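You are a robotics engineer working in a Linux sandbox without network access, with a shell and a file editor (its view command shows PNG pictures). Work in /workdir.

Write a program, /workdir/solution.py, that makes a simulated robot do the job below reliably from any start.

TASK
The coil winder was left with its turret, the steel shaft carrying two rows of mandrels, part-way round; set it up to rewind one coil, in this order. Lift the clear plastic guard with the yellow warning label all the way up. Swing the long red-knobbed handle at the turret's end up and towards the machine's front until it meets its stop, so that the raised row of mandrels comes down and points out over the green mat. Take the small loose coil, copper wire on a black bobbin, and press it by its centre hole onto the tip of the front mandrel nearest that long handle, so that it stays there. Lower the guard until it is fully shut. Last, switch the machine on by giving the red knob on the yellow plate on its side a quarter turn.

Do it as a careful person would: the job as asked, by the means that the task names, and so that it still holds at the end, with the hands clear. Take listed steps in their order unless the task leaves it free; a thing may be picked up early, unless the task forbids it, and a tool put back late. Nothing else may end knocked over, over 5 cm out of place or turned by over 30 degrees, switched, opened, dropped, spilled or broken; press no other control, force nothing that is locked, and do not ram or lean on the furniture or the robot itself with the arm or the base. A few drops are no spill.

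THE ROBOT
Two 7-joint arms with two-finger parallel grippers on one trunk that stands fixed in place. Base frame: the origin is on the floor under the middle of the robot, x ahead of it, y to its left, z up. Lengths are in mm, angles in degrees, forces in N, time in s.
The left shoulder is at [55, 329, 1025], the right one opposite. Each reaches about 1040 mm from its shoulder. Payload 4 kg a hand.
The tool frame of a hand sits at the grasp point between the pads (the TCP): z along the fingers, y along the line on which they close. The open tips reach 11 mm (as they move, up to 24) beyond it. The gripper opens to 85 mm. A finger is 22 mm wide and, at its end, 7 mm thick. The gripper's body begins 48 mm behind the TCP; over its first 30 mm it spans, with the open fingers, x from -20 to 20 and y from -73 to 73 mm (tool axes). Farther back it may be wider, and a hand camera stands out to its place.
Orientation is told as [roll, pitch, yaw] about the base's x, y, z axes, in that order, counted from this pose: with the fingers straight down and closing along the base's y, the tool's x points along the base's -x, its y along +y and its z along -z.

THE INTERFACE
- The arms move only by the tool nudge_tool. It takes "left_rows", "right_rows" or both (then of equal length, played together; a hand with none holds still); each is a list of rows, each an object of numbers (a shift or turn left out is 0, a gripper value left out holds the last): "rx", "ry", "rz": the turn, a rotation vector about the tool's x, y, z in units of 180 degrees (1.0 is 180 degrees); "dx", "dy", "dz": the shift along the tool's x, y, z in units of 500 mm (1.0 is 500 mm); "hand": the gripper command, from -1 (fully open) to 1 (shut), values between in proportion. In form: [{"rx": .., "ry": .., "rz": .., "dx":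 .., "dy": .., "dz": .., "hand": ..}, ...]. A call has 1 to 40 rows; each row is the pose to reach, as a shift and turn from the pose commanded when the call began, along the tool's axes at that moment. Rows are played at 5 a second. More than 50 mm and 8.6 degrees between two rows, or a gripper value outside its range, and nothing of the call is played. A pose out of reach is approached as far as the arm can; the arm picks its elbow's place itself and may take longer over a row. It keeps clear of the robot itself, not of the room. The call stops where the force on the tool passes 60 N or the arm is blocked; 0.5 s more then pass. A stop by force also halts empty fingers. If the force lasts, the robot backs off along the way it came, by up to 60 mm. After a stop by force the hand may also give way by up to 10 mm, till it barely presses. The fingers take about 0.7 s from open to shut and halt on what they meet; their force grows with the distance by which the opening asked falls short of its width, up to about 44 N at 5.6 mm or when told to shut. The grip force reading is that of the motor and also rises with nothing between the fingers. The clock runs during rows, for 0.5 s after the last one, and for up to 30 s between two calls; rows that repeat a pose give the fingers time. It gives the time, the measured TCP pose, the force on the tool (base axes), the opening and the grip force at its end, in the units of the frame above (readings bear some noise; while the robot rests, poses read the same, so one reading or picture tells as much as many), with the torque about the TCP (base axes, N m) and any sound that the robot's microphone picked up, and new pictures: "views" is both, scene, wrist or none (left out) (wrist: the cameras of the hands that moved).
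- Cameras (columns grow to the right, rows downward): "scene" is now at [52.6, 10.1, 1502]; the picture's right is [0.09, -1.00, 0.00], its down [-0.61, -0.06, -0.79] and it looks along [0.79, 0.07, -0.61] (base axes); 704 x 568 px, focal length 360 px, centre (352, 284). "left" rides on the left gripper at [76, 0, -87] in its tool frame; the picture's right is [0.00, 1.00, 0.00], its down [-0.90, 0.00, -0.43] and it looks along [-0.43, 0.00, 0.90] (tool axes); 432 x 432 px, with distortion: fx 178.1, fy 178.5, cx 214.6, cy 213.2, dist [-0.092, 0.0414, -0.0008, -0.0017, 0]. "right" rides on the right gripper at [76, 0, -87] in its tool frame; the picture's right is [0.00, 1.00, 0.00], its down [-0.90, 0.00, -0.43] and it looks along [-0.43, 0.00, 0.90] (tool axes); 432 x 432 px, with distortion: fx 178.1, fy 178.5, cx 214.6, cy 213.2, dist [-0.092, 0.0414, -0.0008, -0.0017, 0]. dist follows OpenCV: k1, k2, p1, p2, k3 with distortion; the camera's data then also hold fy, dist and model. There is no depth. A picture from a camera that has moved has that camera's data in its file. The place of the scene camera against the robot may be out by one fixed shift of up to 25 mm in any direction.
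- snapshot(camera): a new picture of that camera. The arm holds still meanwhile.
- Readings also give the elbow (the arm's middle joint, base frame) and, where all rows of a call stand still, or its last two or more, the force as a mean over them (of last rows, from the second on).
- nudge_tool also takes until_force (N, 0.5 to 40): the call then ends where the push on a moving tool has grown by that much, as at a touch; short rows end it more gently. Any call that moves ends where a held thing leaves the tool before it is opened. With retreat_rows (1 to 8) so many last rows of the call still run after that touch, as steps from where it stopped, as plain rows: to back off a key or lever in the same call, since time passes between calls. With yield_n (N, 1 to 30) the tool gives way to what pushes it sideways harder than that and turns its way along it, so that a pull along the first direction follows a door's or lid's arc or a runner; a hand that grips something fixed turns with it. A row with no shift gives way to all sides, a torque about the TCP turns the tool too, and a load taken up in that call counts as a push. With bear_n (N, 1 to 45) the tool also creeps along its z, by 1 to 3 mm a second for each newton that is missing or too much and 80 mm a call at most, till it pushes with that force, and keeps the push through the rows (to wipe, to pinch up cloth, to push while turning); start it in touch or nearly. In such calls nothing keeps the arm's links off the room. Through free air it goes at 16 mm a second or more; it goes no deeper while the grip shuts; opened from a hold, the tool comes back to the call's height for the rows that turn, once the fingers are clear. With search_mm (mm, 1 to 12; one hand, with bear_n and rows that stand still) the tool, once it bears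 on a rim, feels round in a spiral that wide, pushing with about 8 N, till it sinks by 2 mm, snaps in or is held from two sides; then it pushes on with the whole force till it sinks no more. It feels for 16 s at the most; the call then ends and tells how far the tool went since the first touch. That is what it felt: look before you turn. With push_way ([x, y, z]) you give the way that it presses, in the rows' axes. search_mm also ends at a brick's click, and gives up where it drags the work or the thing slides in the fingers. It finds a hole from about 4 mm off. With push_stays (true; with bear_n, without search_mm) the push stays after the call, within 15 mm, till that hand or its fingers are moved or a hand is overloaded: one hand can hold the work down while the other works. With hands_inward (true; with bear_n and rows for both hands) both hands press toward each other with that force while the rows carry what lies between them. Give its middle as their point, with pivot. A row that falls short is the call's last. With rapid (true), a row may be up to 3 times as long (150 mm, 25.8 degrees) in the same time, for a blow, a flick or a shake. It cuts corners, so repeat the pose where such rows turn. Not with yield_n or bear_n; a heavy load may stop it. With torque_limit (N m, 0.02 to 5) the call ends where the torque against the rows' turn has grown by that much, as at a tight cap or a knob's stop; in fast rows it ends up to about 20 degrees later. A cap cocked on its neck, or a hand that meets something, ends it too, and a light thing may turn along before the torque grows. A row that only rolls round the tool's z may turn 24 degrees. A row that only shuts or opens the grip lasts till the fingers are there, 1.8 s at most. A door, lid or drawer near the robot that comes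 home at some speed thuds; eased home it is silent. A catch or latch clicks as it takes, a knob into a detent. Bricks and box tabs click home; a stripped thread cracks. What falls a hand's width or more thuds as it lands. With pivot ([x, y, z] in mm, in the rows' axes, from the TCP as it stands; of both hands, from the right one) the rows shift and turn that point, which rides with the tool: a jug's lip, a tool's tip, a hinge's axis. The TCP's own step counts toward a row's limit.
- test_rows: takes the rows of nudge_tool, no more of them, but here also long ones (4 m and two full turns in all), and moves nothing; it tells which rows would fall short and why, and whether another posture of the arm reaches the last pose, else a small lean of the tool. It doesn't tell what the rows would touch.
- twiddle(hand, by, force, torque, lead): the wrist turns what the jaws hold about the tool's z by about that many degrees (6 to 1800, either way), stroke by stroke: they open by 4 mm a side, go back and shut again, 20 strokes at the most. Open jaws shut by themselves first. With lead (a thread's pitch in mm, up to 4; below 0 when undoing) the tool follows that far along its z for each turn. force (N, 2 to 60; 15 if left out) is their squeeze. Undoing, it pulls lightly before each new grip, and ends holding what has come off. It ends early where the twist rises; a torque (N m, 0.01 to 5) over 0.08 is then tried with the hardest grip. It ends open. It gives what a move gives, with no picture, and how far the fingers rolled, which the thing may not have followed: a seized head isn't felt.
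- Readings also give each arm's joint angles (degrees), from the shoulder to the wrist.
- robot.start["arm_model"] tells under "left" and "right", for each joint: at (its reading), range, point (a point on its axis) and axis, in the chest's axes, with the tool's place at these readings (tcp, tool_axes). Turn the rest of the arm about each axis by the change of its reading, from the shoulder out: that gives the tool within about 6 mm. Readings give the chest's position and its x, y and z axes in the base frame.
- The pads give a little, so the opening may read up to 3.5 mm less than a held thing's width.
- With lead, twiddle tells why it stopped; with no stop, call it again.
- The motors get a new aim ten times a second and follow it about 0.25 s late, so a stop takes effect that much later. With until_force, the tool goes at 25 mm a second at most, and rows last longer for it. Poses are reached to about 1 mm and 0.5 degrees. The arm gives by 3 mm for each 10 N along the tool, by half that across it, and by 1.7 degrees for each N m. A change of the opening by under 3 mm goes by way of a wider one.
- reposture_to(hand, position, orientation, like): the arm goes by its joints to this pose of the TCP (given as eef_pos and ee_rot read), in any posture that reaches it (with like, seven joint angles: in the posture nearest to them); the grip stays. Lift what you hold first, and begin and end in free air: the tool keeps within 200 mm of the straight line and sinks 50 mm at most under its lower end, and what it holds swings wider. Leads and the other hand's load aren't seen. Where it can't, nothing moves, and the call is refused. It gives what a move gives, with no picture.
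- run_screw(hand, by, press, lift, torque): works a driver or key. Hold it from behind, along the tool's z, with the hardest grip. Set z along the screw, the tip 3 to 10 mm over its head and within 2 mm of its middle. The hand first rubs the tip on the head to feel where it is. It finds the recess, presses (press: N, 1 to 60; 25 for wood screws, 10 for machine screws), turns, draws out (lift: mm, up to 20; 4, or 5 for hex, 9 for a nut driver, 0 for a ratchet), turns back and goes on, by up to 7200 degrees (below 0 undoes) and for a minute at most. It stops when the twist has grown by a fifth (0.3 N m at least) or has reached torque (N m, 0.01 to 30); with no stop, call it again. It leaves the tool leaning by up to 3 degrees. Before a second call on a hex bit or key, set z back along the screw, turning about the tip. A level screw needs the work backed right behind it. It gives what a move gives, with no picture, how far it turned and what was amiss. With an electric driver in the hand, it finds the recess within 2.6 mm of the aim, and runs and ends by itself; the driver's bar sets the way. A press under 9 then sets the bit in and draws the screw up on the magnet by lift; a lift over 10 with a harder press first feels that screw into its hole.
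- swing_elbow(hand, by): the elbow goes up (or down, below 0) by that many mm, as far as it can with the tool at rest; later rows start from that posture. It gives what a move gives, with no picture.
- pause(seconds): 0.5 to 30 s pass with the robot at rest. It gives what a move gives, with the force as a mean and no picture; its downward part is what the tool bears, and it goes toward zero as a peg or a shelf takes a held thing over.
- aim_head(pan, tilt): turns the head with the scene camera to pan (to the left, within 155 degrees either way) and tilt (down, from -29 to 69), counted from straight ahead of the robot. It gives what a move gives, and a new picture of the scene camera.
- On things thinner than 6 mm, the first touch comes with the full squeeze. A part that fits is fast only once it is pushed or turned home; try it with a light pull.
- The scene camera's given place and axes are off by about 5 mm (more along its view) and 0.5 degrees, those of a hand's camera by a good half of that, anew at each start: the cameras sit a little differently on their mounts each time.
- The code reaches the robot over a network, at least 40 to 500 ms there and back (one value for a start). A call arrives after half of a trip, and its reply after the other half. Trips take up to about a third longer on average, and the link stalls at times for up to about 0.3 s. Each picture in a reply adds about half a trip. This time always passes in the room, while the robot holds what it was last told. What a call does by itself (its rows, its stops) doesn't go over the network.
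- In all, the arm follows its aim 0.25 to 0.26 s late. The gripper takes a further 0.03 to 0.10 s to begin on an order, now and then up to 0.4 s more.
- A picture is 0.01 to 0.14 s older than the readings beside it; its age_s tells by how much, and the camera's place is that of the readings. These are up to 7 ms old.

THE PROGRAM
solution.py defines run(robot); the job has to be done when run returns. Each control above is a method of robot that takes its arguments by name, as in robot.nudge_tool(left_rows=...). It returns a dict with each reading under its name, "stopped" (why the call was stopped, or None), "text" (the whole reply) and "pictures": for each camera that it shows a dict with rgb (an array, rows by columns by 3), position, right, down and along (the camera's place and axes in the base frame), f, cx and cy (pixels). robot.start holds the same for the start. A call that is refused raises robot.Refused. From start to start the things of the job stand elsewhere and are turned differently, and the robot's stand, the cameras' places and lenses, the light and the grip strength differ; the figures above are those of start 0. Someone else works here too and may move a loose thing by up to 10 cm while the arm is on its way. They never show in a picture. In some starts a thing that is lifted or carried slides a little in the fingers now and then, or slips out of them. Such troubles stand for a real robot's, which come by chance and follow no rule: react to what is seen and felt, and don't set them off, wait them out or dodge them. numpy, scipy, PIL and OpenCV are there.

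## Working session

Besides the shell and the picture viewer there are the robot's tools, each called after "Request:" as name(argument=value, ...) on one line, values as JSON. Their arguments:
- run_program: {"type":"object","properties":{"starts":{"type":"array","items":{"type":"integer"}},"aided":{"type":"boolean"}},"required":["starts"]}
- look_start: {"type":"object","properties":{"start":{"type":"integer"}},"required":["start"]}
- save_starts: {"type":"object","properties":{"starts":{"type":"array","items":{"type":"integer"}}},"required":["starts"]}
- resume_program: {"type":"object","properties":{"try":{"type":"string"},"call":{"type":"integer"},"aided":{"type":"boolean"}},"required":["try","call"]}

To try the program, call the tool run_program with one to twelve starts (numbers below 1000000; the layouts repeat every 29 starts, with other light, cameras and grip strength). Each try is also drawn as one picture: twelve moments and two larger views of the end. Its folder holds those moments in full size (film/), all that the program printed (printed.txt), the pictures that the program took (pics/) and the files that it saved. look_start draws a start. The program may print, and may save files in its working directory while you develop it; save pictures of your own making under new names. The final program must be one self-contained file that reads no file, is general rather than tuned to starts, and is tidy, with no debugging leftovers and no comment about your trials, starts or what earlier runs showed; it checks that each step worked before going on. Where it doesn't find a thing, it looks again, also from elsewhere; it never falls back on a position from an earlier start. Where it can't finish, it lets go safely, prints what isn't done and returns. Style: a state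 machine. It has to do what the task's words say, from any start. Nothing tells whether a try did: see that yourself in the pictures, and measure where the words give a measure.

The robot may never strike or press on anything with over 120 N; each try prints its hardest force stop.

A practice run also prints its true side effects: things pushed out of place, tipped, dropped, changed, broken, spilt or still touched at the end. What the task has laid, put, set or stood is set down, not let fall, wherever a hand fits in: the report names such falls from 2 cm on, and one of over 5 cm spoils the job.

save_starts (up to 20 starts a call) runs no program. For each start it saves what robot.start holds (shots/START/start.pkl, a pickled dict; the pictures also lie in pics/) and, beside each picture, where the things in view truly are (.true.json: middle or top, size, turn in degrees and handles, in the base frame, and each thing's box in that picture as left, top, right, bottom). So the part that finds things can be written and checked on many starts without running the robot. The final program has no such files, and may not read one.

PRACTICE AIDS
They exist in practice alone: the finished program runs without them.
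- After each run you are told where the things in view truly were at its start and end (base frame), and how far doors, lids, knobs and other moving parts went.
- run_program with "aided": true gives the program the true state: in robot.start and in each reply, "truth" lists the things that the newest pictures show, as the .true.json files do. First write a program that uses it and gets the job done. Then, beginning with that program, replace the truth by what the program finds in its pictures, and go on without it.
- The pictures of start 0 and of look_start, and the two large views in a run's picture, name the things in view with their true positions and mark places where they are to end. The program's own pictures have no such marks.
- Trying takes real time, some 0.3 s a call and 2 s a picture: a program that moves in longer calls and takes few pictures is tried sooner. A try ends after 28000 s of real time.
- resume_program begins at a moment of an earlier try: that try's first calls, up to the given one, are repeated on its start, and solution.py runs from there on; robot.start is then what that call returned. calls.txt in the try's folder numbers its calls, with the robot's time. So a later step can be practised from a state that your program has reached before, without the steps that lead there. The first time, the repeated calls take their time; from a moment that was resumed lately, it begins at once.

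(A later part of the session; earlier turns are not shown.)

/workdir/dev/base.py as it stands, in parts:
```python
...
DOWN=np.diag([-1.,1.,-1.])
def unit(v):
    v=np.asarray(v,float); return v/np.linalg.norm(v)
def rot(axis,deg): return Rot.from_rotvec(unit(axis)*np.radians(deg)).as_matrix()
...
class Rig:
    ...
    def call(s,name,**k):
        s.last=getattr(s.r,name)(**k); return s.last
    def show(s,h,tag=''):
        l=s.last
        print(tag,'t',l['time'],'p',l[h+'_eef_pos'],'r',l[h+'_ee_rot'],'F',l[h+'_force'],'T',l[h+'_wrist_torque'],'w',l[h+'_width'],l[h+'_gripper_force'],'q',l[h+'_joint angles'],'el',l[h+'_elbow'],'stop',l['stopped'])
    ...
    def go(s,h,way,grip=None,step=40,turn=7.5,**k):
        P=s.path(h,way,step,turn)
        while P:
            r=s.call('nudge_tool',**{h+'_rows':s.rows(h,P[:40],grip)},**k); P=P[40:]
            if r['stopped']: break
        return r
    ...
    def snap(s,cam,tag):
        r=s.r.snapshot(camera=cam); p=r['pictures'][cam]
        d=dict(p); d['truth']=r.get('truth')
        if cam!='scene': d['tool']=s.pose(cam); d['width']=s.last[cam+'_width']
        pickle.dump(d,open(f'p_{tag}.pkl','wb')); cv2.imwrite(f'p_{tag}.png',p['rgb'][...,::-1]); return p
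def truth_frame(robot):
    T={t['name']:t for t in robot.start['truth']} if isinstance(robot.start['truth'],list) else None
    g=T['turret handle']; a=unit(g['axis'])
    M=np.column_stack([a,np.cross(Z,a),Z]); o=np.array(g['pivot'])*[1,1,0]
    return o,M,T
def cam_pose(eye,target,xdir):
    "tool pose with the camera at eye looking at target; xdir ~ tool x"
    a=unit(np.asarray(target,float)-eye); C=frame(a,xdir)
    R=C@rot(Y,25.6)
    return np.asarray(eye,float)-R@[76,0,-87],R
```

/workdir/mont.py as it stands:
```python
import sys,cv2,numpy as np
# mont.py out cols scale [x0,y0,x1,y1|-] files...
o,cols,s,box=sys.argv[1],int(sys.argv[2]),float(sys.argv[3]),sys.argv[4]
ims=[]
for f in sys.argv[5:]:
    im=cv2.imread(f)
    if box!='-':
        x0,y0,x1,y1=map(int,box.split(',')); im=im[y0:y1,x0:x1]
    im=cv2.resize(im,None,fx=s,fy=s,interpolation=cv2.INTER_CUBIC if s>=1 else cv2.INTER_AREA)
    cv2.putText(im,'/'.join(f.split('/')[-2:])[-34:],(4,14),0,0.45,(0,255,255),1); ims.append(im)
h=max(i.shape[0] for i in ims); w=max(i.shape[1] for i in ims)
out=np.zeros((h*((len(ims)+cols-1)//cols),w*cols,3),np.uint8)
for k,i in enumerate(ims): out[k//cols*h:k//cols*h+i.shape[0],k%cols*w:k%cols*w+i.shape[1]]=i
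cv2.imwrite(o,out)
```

View /workdir/v/a.png

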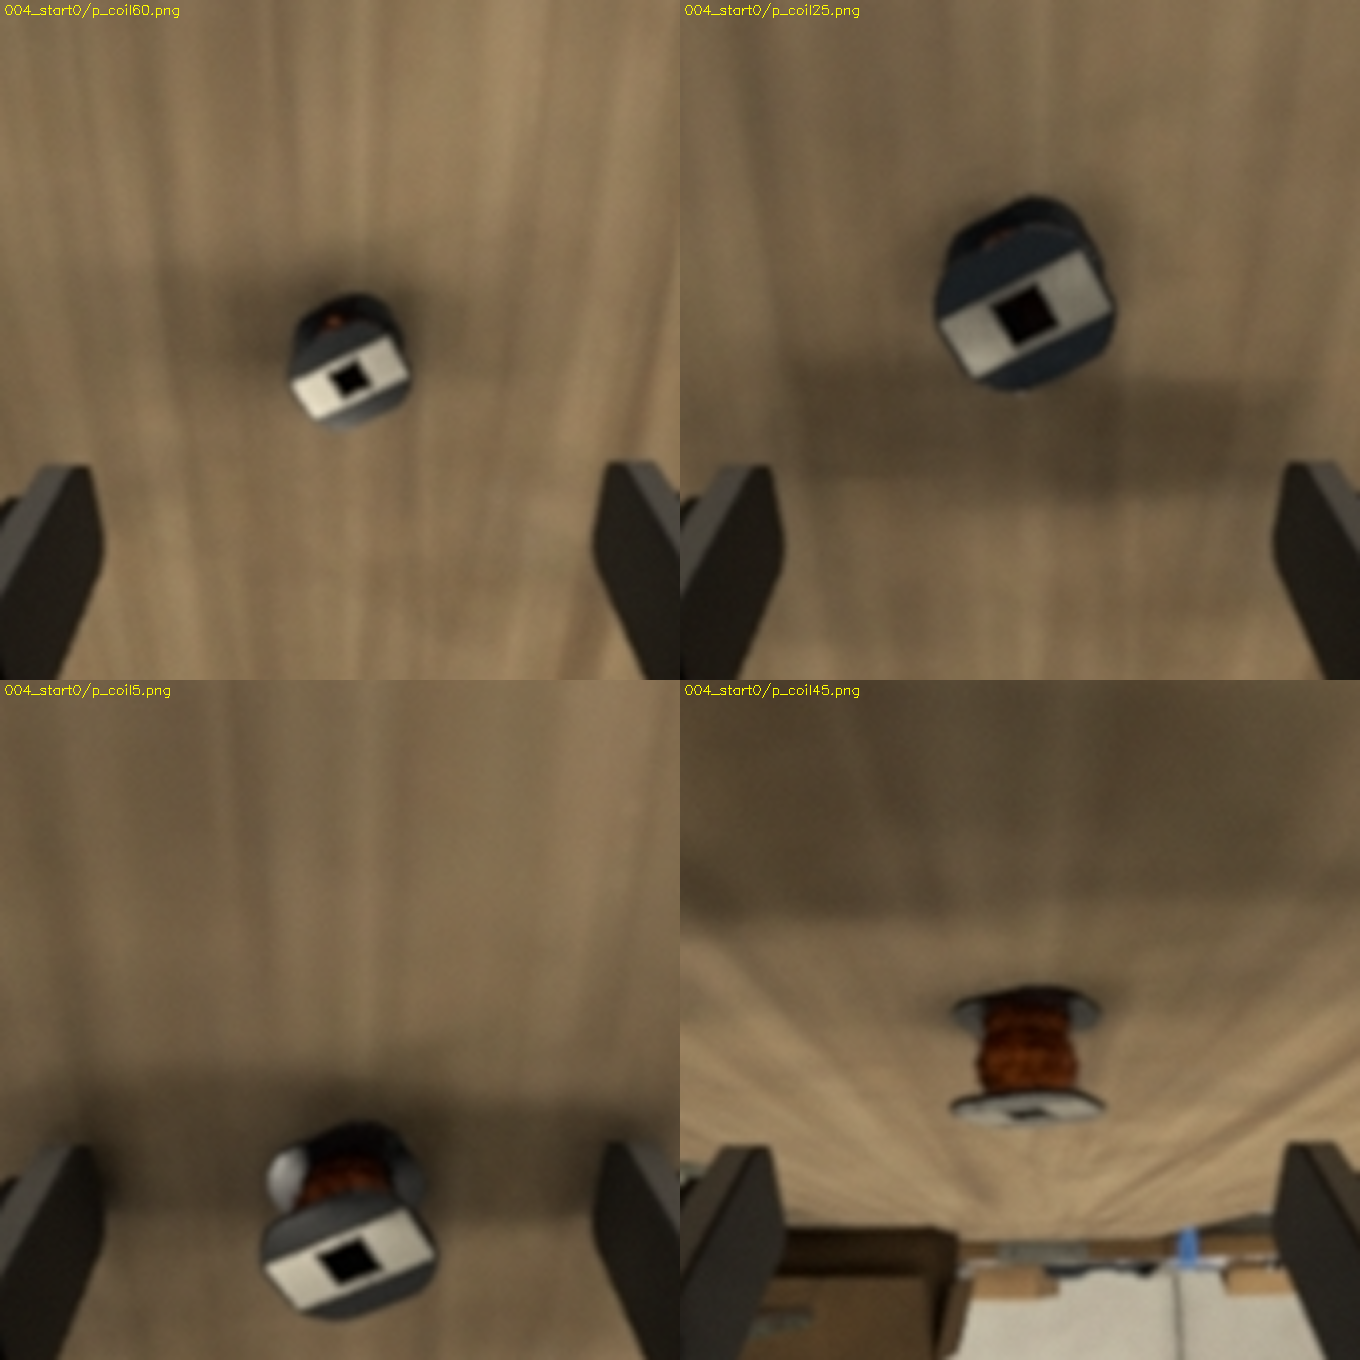

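View /workdir/v/b.png

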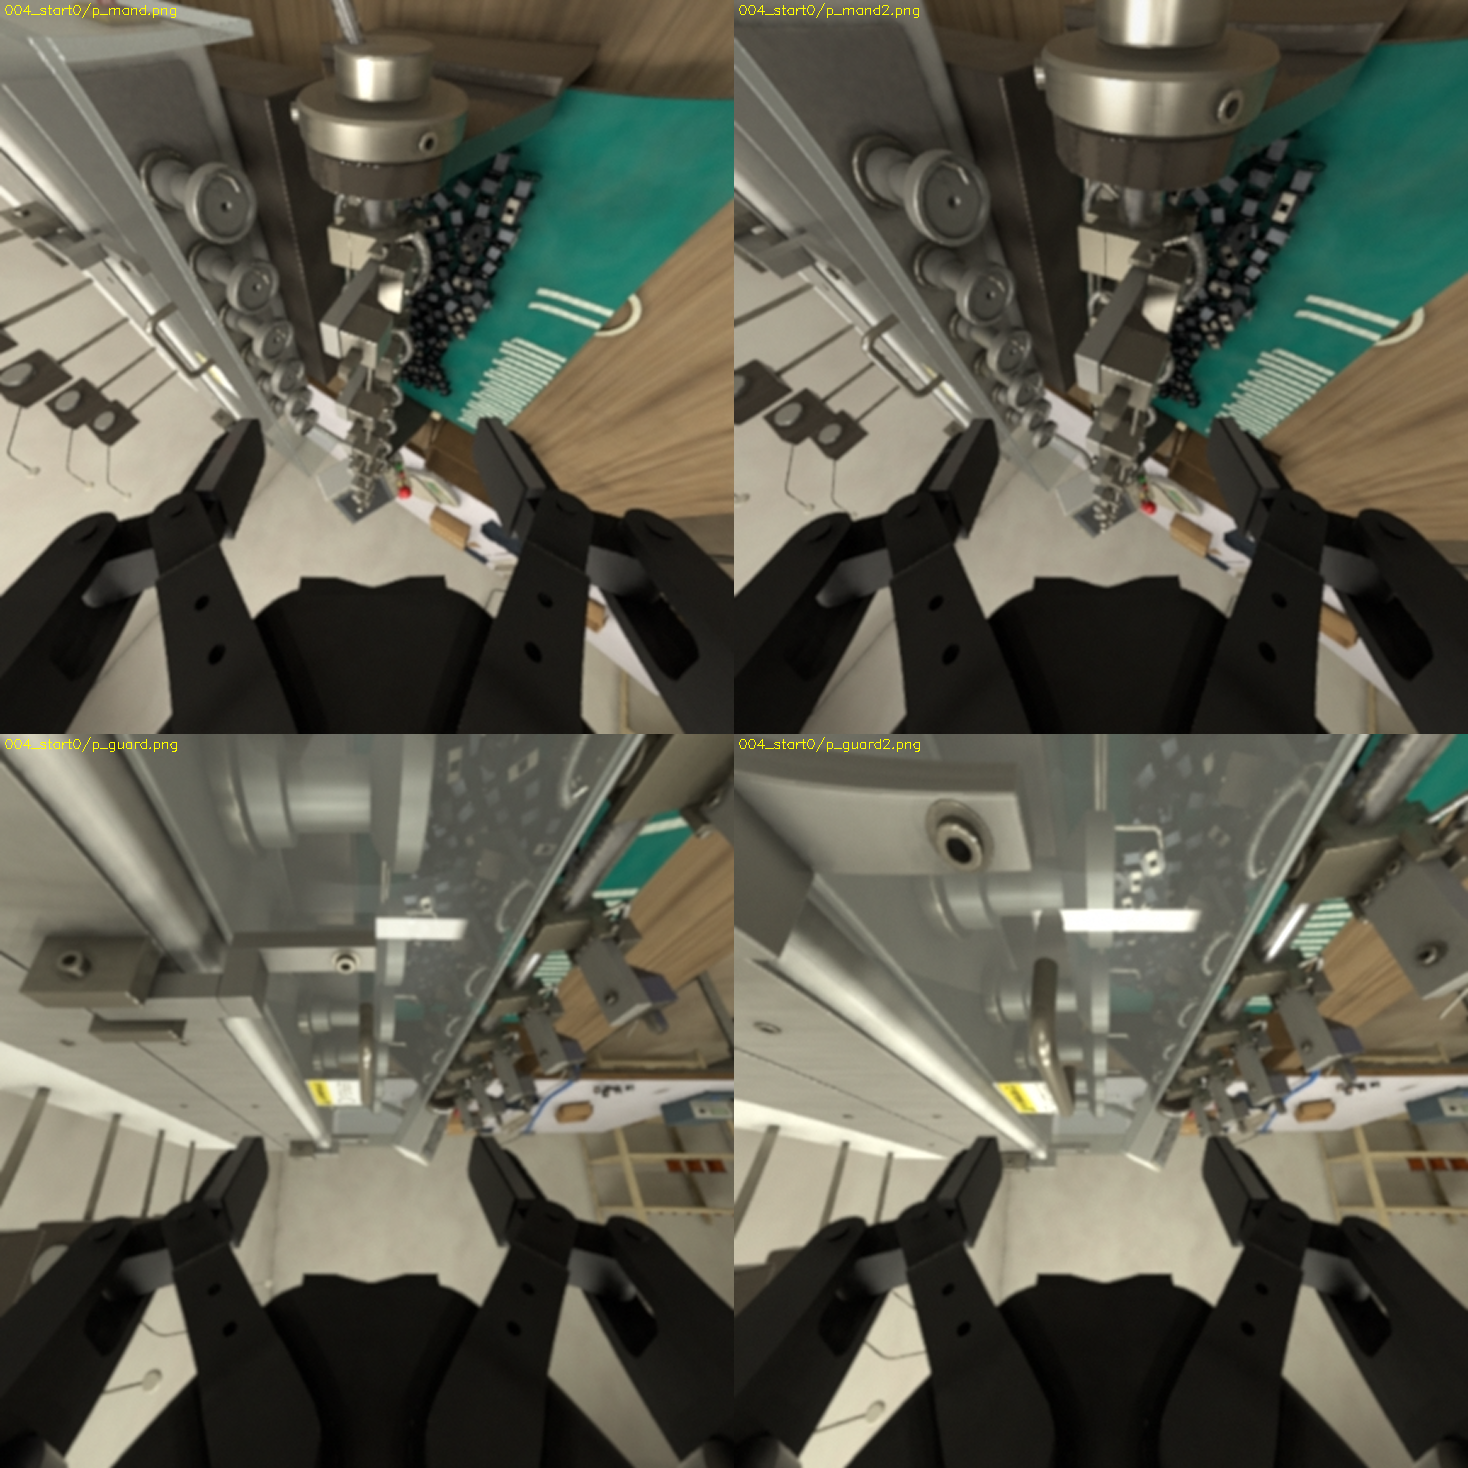

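```bash
cd /workdir; cat > dev/util.py <<'E'
import numpy as np, cv2, pickle, json, glob, os
from scipy.spatial.transform import Rotation as Rot
np.set_printoptions(precision=2,suppress=True,linewidth=170)
exec(open('/workdir/dev/base.py').read())
class Cam:
    def __init__(s,p):
        s.rgb=p.get('rgb'); s.o=np.array(p['position'],float)
        R=np.column_stack([p['right'],p['down'],p['along']]); u,_,v=np.linalg.svd(R); s.R=u@v
        s.K=np.array([[p['f'],0,p['cx']],[0,p.get('fy',p['f']),p['cy']],[0,0,1.]]); s.D=np.array(p.get('dist',np.zeros(5)),float)
    def proj(s,P):
        P=np.asarray(P,float); q=(P.reshape(-1,3)-s.o)@s.R
        uv=cv2.projectPoints(q,np.zeros(3),np.zeros(3),s.K,s.D)[0].reshape(-1,2); uv[q[:,2]<5]=np.nan
        return uv.reshape(P.shape[:-1]+(2,))
    def ray(s,uv):
        uv=np.asarray(uv,float); n=cv2.undistortPointsIter(uv.reshape(-1,1,2),s.K,s.D,None,None,(3,30,1e-6)).reshape(-1,2)
        d=np.c_[n,np.ones(len(n))]@s.R.T; d/=np.linalg.norm(d,axis=1)[:,None]; return d.reshape(uv.shape[:-1]+(3,))
    def hit(s,uv,axis,val):
        d=s.ray(uv); return s.o+d*((val-s.o[axis])/d[...,axis])[...,None]
    def to(s,o,M):
        s.o=M.T@(s.o-o); s.R=M.T@s.R; return s
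def mframe(start):
    t=json.load(open(f'/workdir/shots/{start%29}/pics/000_scene.true.json'))['things']
    g=[x for x in t if x['name']=='turret handle'][0]; a=unit(g['axis'])
    return np.array(g['pivot'])*[1,1,0],np.column_stack([a,np.cross(Z,a),Z])
def load(f,start=None):
    if f.endswith('.pkl'): p=pickle.load(open(f,'rb'))
    else:
        p=json.load(open(f.replace('.png','.json'))); p['rgb']=cv2.imread(f)[...,::-1].copy()
    c=Cam(p); c.p=p
    if start is not None: c.to(*mframe(start))
    return c
def tri(cams,uvs):
    A=np.zeros((3,3));b=np.zeros(3)
    for c,uv in zip(cams,uvs):
        d=c.ray(uv); N=np.eye(3)-np.outer(d,d); A+=N; b+=N@c.o
    return np.linalg.solve(A,b)
def drawbox(im,c,lo,hi,s=1,col=(0,255,255),T=None):
    import itertools
    C=np.array(list(itertools.product(*zip(lo,hi))),float)
    if T is not None: C=T(C)
    for i in range(8):
        for j in range(i):
            if bin(i^j).count('1')==1:
                uv=c.proj(np.linspace(C[i],C[j],30)); uv=uv[np.isfinite(uv).all(1)]; uv=uv[(np.abs(uv-250)<600).all(1)]
                if len(uv)>1: cv2.polylines(im,[np.round(((uv+.5)*s-.5)*16).astype(np.int32)],False,col,1,cv2.LINE_AA,4)
def big(c,s): return cv2.resize(c.rgb[...,::-1],None,fx=s,fy=s,interpolation=cv2.INTER_CUBIC)
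E
python3 - <<'E'
exec(open('dev/util.py').read())
d=pickle.load(open('shots/0/start.pkl','rb'))
for h in ('left','right'):
    m=d['arm_model'][h]; P=np.array(m['point']);A=np.array(m['axis']);q=np.array(m['at']);t=np.array(m['tcp']);R=np.array(m['tool_axes']).T
    for i in range(7):
        Ri=rot(A[i],-q[i])
        P[i+1:]=(P[i+1:]-P[i])@Ri.T+P[i]; A[i+1:]=A[i+1:]@Ri.T; t=Ri@(t-P[i])+P[i]; R=Ri@R
    print(h);print(np.c_[P,A]);print(t);print(R)
c=load('shots/0/pics/000_scene.png',0)
print('table',c.hit(np.array([[112,421],[612,463],[250,208]]),2,710))
print('mat',c.hit(np.array([[277,374],[317,247],[335,377]]),2,800))
print('body',c.hit(np.array([[482,365],[505,295],[611,292],[600,372]]),0,-327))
print('plate',c.hit(np.array([[511,288],[611,292],[466,178],[515,165]]),2,1105))
E
```

```text
left
[[  60.    330.   -128.4     0.      0.     -1.  ]
 [  60.01  335.41    0.      0.      1.      0.  ]
 [  60.03  341.76  210.43    0.      0.      1.  ]
 [  60.03  335.37  420.74    0.      1.     -0.  ]
 [  59.99  328.97  629.22   -0.      0.      1.  ]
 [  59.95  328.85  735.14    0.      1.     -0.  ]
 [  60.    328.63  902.64   -0.      0.      1.  ]]
[  60.04  328.57 1044.64]
[[-1. -0. -0.]
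 [ 0. -1.  0.]
 [-0.  0.  1.]]
right
[[  60.   -330.   -128.4     0.      0.      1.  ]
 [  59.98 -335.36    0.     -0.      1.      0.  ]
 [  59.97 -341.77  210.36    0.      0.     -1.  ]
 [  59.96 -335.43  420.75   -0.      1.      0.  ]
 [  59.91 -328.98  629.13    0.     -0.     -1.  ]
 [  59.93 -328.83  735.07   -0.      1.      0.  ]
 [  59.86 -328.66  902.57    0.      0.     -1.  ]]
[  59.82 -328.65 1044.57]
[[-1.  0. -0.]
 [-0. -1. -0.]
 [-0. -0.  1.]]
table [[-418.93  596.96  710.  ]
 [-412.49 -554.71  710.  ]
 [ 736.57  630.53  710.  ]]
mat [[-313.29  207.4   800.  ]
 [ 265.48  209.24  800.  ]
 [-309.08   67.18  800.  ]]
body [[-327.   -251.09  901.22]
 [-327.   -249.96 1092.61]
 [-327.   -422.32 1112.48]
 [-327.   -487.5   905.77]]
plate [[-321.68 -258.45 1105.  ]
 [-317.   -429.97 1105.  ]
 [ 196.22 -259.45 1105.  ]
 [ 320.5  -429.79 1105.  ]]
```

```bash
cd /workdir; cat > dev/kin.py <<'E'
def skew(a): return np.array([[0,-a[2],a[1]],[a[2],0,-a[0]],[-a[1],a[0],0.]])
class Chain:
    def __init__(s,start,h):
        m=start['arm_model'][h]; C=np.array(start['chest axes']).T; c=np.array(start['chest position'])
        s.P=np.array(m['point'])@C.T+c; s.A=np.array(m['axis'])@C.T; s.A/=np.linalg.norm(s.A,axis=1)[:,None]
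        s.q0=np.array(m['at']); s.t=C@m['tcp']+c; u,_,v=np.linalg.svd(C@np.array(m['tool_axes']).T); s.R=u@v
        s.lo,s.hi=np.array(m['range']).T; s.K=np.array([skew(a) for a in s.A]); s.K2=s.K@s.K
    def fk(s,q):
        q=np.asarray(q,float); d=np.radians(q-s.q0); sh=q.shape[:-1]
        Rs=np.eye(3)+np.sin(d)[...,None,None]*s.K+(1-np.cos(d))[...,None,None]*s.K2
        R=np.broadcast_to(np.eye(3),sh+(3,3)); t=np.zeros(sh+(3,)); P=np.empty(sh+(7,3)); A=np.empty(sh+(7,3))
        for i in range(7):
            P[...,i,:]=R@s.P[i]+t; A[...,i,:]=R@s.A[i]; R=R@Rs[...,i,:,:]; t=P[...,i,:]-R@s.P[i]
        return R@s.t+t,R@s.R,P,A
    def ik(s,q,p,R,n=12,L=300.,w=None):
        q=np.array(q,float); w=np.ones(7) if w is None else w
        for _ in range(n):
            t,Rt,P,A=s.fk(q); D=R@np.swapaxes(Rt,-1,-2)
            e=np.concatenate([(p-t)/L,Rot.from_matrix(D.reshape(-1,3,3)).as_rotvec().reshape(t.shape)],-1)
            J=np.concatenate([np.cross(A,t[...,None,:]-P)/L,A],-1)*w[:,None]
            dq=w*(J@np.linalg.solve(np.swapaxes(J,-1,-2)@J+1e-3*np.eye(6),e[...,None]))[...,0]
            dq/=np.maximum(1,np.abs(dq).max(-1,keepdims=True)/0.5)
            q=np.clip(q+np.degrees(dq),s.lo,s.hi)
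        return q,np.linalg.norm(e,axis=-1)*L
E
python3 - <<'E'
exec(open('dev/util.py').read());exec(open('dev/kin.py').read())
import re
d=pickle.load(open('shots/0/start.pkl','rb'))
L=[l for l in open('runs/004_start0/printed.txt') if l.startswith(' t ')]
def parse(l):
    a=[np.array(eval(x)) for x in re.findall(r'\[[^\]]*\]',l)]; return a[0],Rot.from_euler('xyz',a[1],degrees=True).as_matrix()@DOWN,a[4]
for h,ls in (('left',L[:7]),('right',L[7:])):
    ch=Chain(d,h); q=ch.q0
    for l in ls:
        p,R,qq=parse(l); p0,R0,_,_=ch.fk(q); rv=Rot.from_matrix(R0.T@R).as_rotvec()
        for f in np.linspace(0,1,30): q,e=ch.ik(q,p0+(p-p0)*f,R0@Rot.from_rotvec(rv*f).as_matrix(),2)
        print(q-qq,e,ch.fk(qq)[0]-p); q=qq
E
```

```text
[-0.63  0.77 -2.17 -0.03  1.72 -0.93 -0.94] 0.2766346099758024 [-0.2  -0.1   0.19]
[ 0.09 -0.19  0.31 -0.06 -0.29  0.17  0.11] 0.027718804676925283 [-0.21 -0.12  0.36]
[-0.26  0.28 -0.66  0.02  0.63 -0.45 -0.22] 0.01020937518708572 [-0.24 -0.99 -0.22]
[ 0.41 -0.42  0.93 -0.01 -0.82  0.59  0.42] 0.008233057836001926 [0.12 0.62 0.21]
[-3.53  3.24 -5.79  0.12 -1.02 -3.73  5.36] 0.6508217094304322 [-0.19 -0.19 -0.15]
[-4.73  3.03 -9.17  0.19  4.71 -4.4  -1.78] 0.44527410730185435 [ 0.04 -0.47  0.03]
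[ 0.22 -0.22  0.5  -0.05 -0.25  0.28  0.02] 0.0037034804243368203 [-0.16  0.02  0.17]
[113.81 -54.87  67.54   0.27  69.95  17.53 -39.14] 0.3159740926271327 [-0.39  0.26  0.11]
[ 0.57  0.25  1.37  0.   -1.35  0.04  0.75] 0.023042642497340275 [-0.48 -0.33 -0.31]
[  76.97   16.37   95.53   -0.2  -122.73  -48.65  125.24] 18.121356641024036 [0.09 0.2  0.74]
```

```bash
cd /workdir; cat > dev/e2.py <<'E'
def run(robot):
    g=Rig(robot); o,M,T=truth_frame(robot)
    W=lambda *p:o+M@np.array(p,float)
    def view(h,eye,tgt,xd,tag):
        p,R=cam_pose(W(*eye),W(*tgt),M@np.array(xd,float))
        g.go(h,[(p,R)]); g.show(h,tag); g.snap(h,tag)
    view('left',(-500,250,1250),(-200,-200,1050),(0,0,-1),'a')
    view('left',(-300,200,1250),(-200,-300,1150),(0,0,-1),'b')
    view('left',(-200,50,1230),(-100,-200,1120),(0,0,-1),'c')
    view('left',(-200,200,1120),(-200,0,1050),(0,0,-1),'d')
    view('left',(-300,140,1090),(-226,40,1070),(0,0,-1),'e')
    view('left',(-380,200,1050),(-380,0,950),(0,0,-1),'f')
    view('left',(-500,250,1250),(-200,-200,1050),(0,0,-1),'a2')
    view('right',(-560,-330,1250),(-330,-400,1050),(0,0,-1),'g')
    view('right',(-480,-450,1300),(-200,-550,1150),(0,0,-1),'h')
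    view('right',(-400,-200,1300),(-200,-250,1100),(0,0,-1),'i')
    view('right',(-200,-170,1220),(-150,-170,1100),(-1,0,0),'j')
    view('right',(-400,-200,1300),(-200,-250,1100),(0,0,-1),'i2')
    robot.aim_head(pan=-35,tilt=20); g.snap('scene','s1')
    robot.aim_head(pan=-80,tilt=30); g.snap('scene','s2')
    robot.aim_head(pan=70,tilt=40); g.snap('scene','s3')
    for h,p in (('right',(373,-335,1200)),('left',(373,335,1200))):
        try:
            t=g.last['time']
            r=g.call('reposture_to',hand=h,position=list(p),orientation=[0,0,0]); g.show(h,'rep'); print(r['text'][-600:])
        except robot.Refused as e: print('refused',e)
E
cat dev/base.py dev/e2.py > solution.py
```

```text
(no output)
```

Request:
run_program(starts=[0], aided=true)

```text
start 0: the program ran to its end; ended at 50 s after 32 calls; force stops 0; side effects: none; picture: runs/005_start0/film.png
truly, at the start (base frame, mm): clear winder guard middle [920.0, -141.0, 1077.0], turned to -0.0 degrees (shut 0.0, open 100.0); turret handle middle [908.0, 32.0, 972.0], turned to 80.0 degrees (shut 0.0, open 180.0); loosely wound reject coil middle [624.0, 438.0, 719.0], turned 118.0 degrees; sixth side A mandrel top [674.0, 85.0, 1083.0], turned -180.0 degrees; main switch middle [562.0, -275.0, 945.0], turned to 0.0 degrees (shut 0.0, open 90.0); sixth winding flyer middle [674.0, -144.0, 1007.0], turned to 0.0 degrees (shut 0.0, open 360.0)
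truly, at the end (base frame, mm): clear winder guard middle [920.0, -141.0, 1077.0], turned to -0.0 degrees (shut 0.0, open 100.0); turret handle middle [908.0, 32.0, 972.0], turned to 80.0 degrees (shut 0.0, open 180.0); loosely wound reject coil middle [624.0, 438.0, 719.0], turned 118.0 degrees; sixth side A mandrel top [674.0, 85.0, 1083.0], turned -180.0 degrees; main switch middle [562.0, -275.0, 945.0], turned to 0.0 degrees (shut 0.0, open 90.0); sixth winding flyer middle [674.0, -144.0, 1007.0], turned to 0.0 degrees (shut 0.0, open 360.0)
truly, parts that move: clear winder guard turns from 0 (shut) to 100 (open) degrees: -0 at the start, -0 to -0 on the way, -0 at the end; turret handle turns from 0 (shut) to 180 (open) degrees: 80 at the start, 80 to 80 on the way, 80 at the end; main switch turns from 0 (shut) to 90 (open) degrees: 0 at the start, 0 to 0 on the way, 0 at the end; sixth winding flyer turns from 0 (shut) to 360 (open) degrees: 0 at the start, 0 to 0 on the way, 0 at the end; fifth winding flyer turns from 0 (shut) to 360 (open) degrees: 0 at the start, 0 to 0 on the way, 0 at the end; fourth winding flyer turns from 0 (shut) to 360 (open) degrees: 0 at the start, 0 to 0 on the way, 0 at the end; third winding flyer turns from 0 (shut) to 360 (open) degrees: 0 at the start, 0 to 0 on the way, 0 at the end
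4, 0.8, -1.0] T [0.02, 0.01, 0.0] w 85.2 0.1 q [89.2, -19.8, 53.3, 90.7, 35.2, 85.3, 129.9] el [68.1, -470.0, 1422.4] stop None
h t 25.3 p [527.8, -455.8, 1276.9] r [0.1, -37.5, -19.5] F [-1.1, 0.3, 0.8] T [-0.05, 0.01, -0.03] w 85.2 0.1 q [91.6, -24.0, 66.1, 78.4, 46.0, 80.0, 143.5] el [74.9, -496.9, 1411.8] stop None
i t 28.2 p [600.5, -189.1, 1244.5] r [-0.1, -20.1, -14.5] F [-0.2, -0.2, 0.0] T [-0.01, -0.02, 0.0] w 85.2 0.0 q [174.0, -34.8, 108.0, 41.1, 56.2, 107.5, 132.2] el [298.3, -339.7, 1373.7] stop None
j t 30.3 p [614.0, -186.3, 1235.9] r [0.2, -18.9, -13.6] F [0.0, -0.6, 0.0] T [0.0, 0.0, 0.04] w 85.2 0.0 q [175.2, -42.2, 90.3, 37.7, 73.2, 114.2, 131.1] el [336.2, -340.8, 1340.7] stop None
i2 t 32.1 p [599.1, -190.6, 1245.0] r [0.0, -20.0, -14.1] F [0.2, -0.4, 0.3] T [-0.01, -0.02, -0.03] w 85.2 0.0 q [172.4, -39.0, 92.9, 41.7, 68.0, 112.5, 129.2] el [316.4, -351.4, 1355.6] stop None
rep t 45.9 p [373.2, -334.9, 1199.9] r [0.3, 0.0, 0.1] F [0.7, 0.6, 1.0] T [0.04, 0.0, 0.02] w 85.2 0.0 q [106.2, -24.2, 71.0, 79.0, 23.7, 107.7, 150.8] el [115.2, -489.4, 1412.9] stop None
 -0.6]
left_wrist_torque: [-0.02, 0.01, 0.01]
left_width: 85.6
left_gripper_force: 0.0
left_joint angles: [-51.2, -4.5, -38.9, 89.9, -44.2, 77.9, -108.2]
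left_elbow: [32.5, 305.2, 1444.7]
right_eef_pos: [373.2, -334.9, 1199.9]
right_ee_rot: [0.3, 0.0, 0.1]
right_force: [0.7, 0.6, 1.0]
right_wrist_torque: [0.04, 0.0, 0.02]
right_width: 85.2
right_gripper_force: 0.0
right_joint angles: [106.2, -24.2, 71.0, 79.0, 23.7, 107.7, 150.8]
right_elbow: [115.2, -489.4, 1412.9]
chest position: [-0.2, -0.0, 1024.9]
chest axes: [[1.0, 0.0, 0.0], [0.0, 1.0, 0.0], [0.0, 0.0, 1.0]]
head pan, tilt: [69.9, 40.0]
rep t 49.6 p [373.1, 334.8, 1199.8] r [-0.1, 0.1, -0.1] F [-0.8, -0.6, 0.6] T [-0.01, 0.02, -0.02] w 85.6 0.1 q [-114.1, -20.8, -76.7, 76.1, -21.4, 107.8, -148.4] el [113.8, 184.8, 1417.9] stop None
ft_wrist_torque: [-0.01, 0.02, -0.02]
left_width: 85.6
left_gripper_force: 0.1
left_joint angles: [-114.1, -20.8, -76.7, 76.1, -21.4, 107.8, -148.4]
left_elbow: [113.8, 184.8, 1417.9]
right_eef_pos: [373.3, -334.8, 1200.0]
right_ee_rot: [0.3, 0.1, 0.1]
right_force: [0.9, 0.0, 0.3]
right_wrist_torque: [-0.01, -0.03, -0.02]
right_width: 85.2
right_gripper_force: 0.0
right_joint angles: [106.3, -24.2, 71.0, 79.0, 23.7, 107.7, 150.8]
right_elbow: [115.2, -489.4, 1412.9]
chest position: [-0.2, -0.0, 1024.9]
chest axes: [[1.0, 0.0, 0.0], [0.0, 1.0, 0.0], [0.0, 0.0, 1.0]]
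head pan, tilt: [69.9, 40.0]
```

```bash
cd /workdir; d=runs/005_start0; head -8 $d/printed.txt; python3 mont.py v/a.png 2 1.7 - $d/p_a.png $d/p_b.png $d/p_c.png $d/p_d.png;  python3 mont.py v/b.png 2 1.7 - $d/p_e.png $d/p_f.png $d/p_g.png $d/p_h.png; python3 mont.py v/c.png 2 1 - $d/p_s1.png $d/p_s2.png $d/p_s3.png $d/p_i.png
```

```text
a t 2.7 p [466.6, 187.8, 1240.5] r [0.1, -44.2, -56.4] F [0.2, -0.9, -0.9] T [0.01, -0.04, -0.03] w 85.6 0.0 q [-67.0, -3.8, -53.7, 89.0, -44.9, 78.3, -107.2] el [41.1, 303.5, 1444.5] stop None
b t 5.9 p [623.6, 123.7, 1260.4] r [-0.5, -53.3, -78.1] F [-0.6, -0.6, 0.1] T [-0.02, -0.03, 0.03] w 85.6 0.0 q [-25.7, 37.2, -54.3, 49.5, -17.1, 79.6, -117.4] el [284.5, 446.0, 1362.0] stop None
c t 9.7 p [725.5, -11.2, 1216.7] r [0.2, -43.7, -69.3] F [-0.3, -0.4, -0.5] T [-0.02, -0.01, 0.01] w 85.6 0.0 q [12.4, 54.7, -34.9, 4.2, -0.6, 92.0, -136.5] el [392.7, 263.9, 1268.2] stop None
d t 12.6 p [698.9, 123.5, 1113.6] r [0.4, -45.3, -90.1] F [0.6, 0.9, -0.9] T [-0.02, 0.01, 0.0] w 85.6 0.1 q [-10.5, 54.6, -40.2, 31.0, -12.2, 90.4, -103.6] el [391.2, 398.9, 1269.7] stop None
e t 15.2 p [669.2, 78.7, 1101.4] r [-0.3, -55.0, -53.5] F [-0.9, 1.1, -0.5] T [-0.06, 0.0, -0.04] w 85.6 0.0 q [-20.9, 30.7, -41.9, 88.5, -33.5, 29.3, -111.2] el [258.3, 414.5, 1391.7] stop None
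f t 17.9 p [522.9, 121.2, 1029.0] r [0.1, -37.8, -90.0] F [-0.7, 0.8, 0.4] T [0.03, -0.03, 0.02] w 85.6 0.0 q [-25.4, 31.7, -43.8, 89.0, -18.1, 59.4, -94.0] el [254.1, 433.2, 1387.1] stop None
a2 t 20.6 p [458.8, 186.5, 1241.3] r [0.2, -44.0, -56.1] F [0.8, -0.5, 0.1] T [-0.04, -0.02, -0.01] w 85.6 0.0 q [-51.4, -4.8, -38.9, 90.0, -44.2, 77.8, -108.4] el [33.0, 305.2, 1444.4] stop None
g t 22.8 p [439.8, -326.6, 1202.9] r [-0.1, -24.6, -16.8] F [0.4, 0.8, -1.0] T [0.02, 0.01, 0.0] w 85.2 0.1 q [89.2, -19.8, 53.3, 90.7, 35.2, 85.3, 129.9] el [68.1, -470.0, 1422.4] stop None
```

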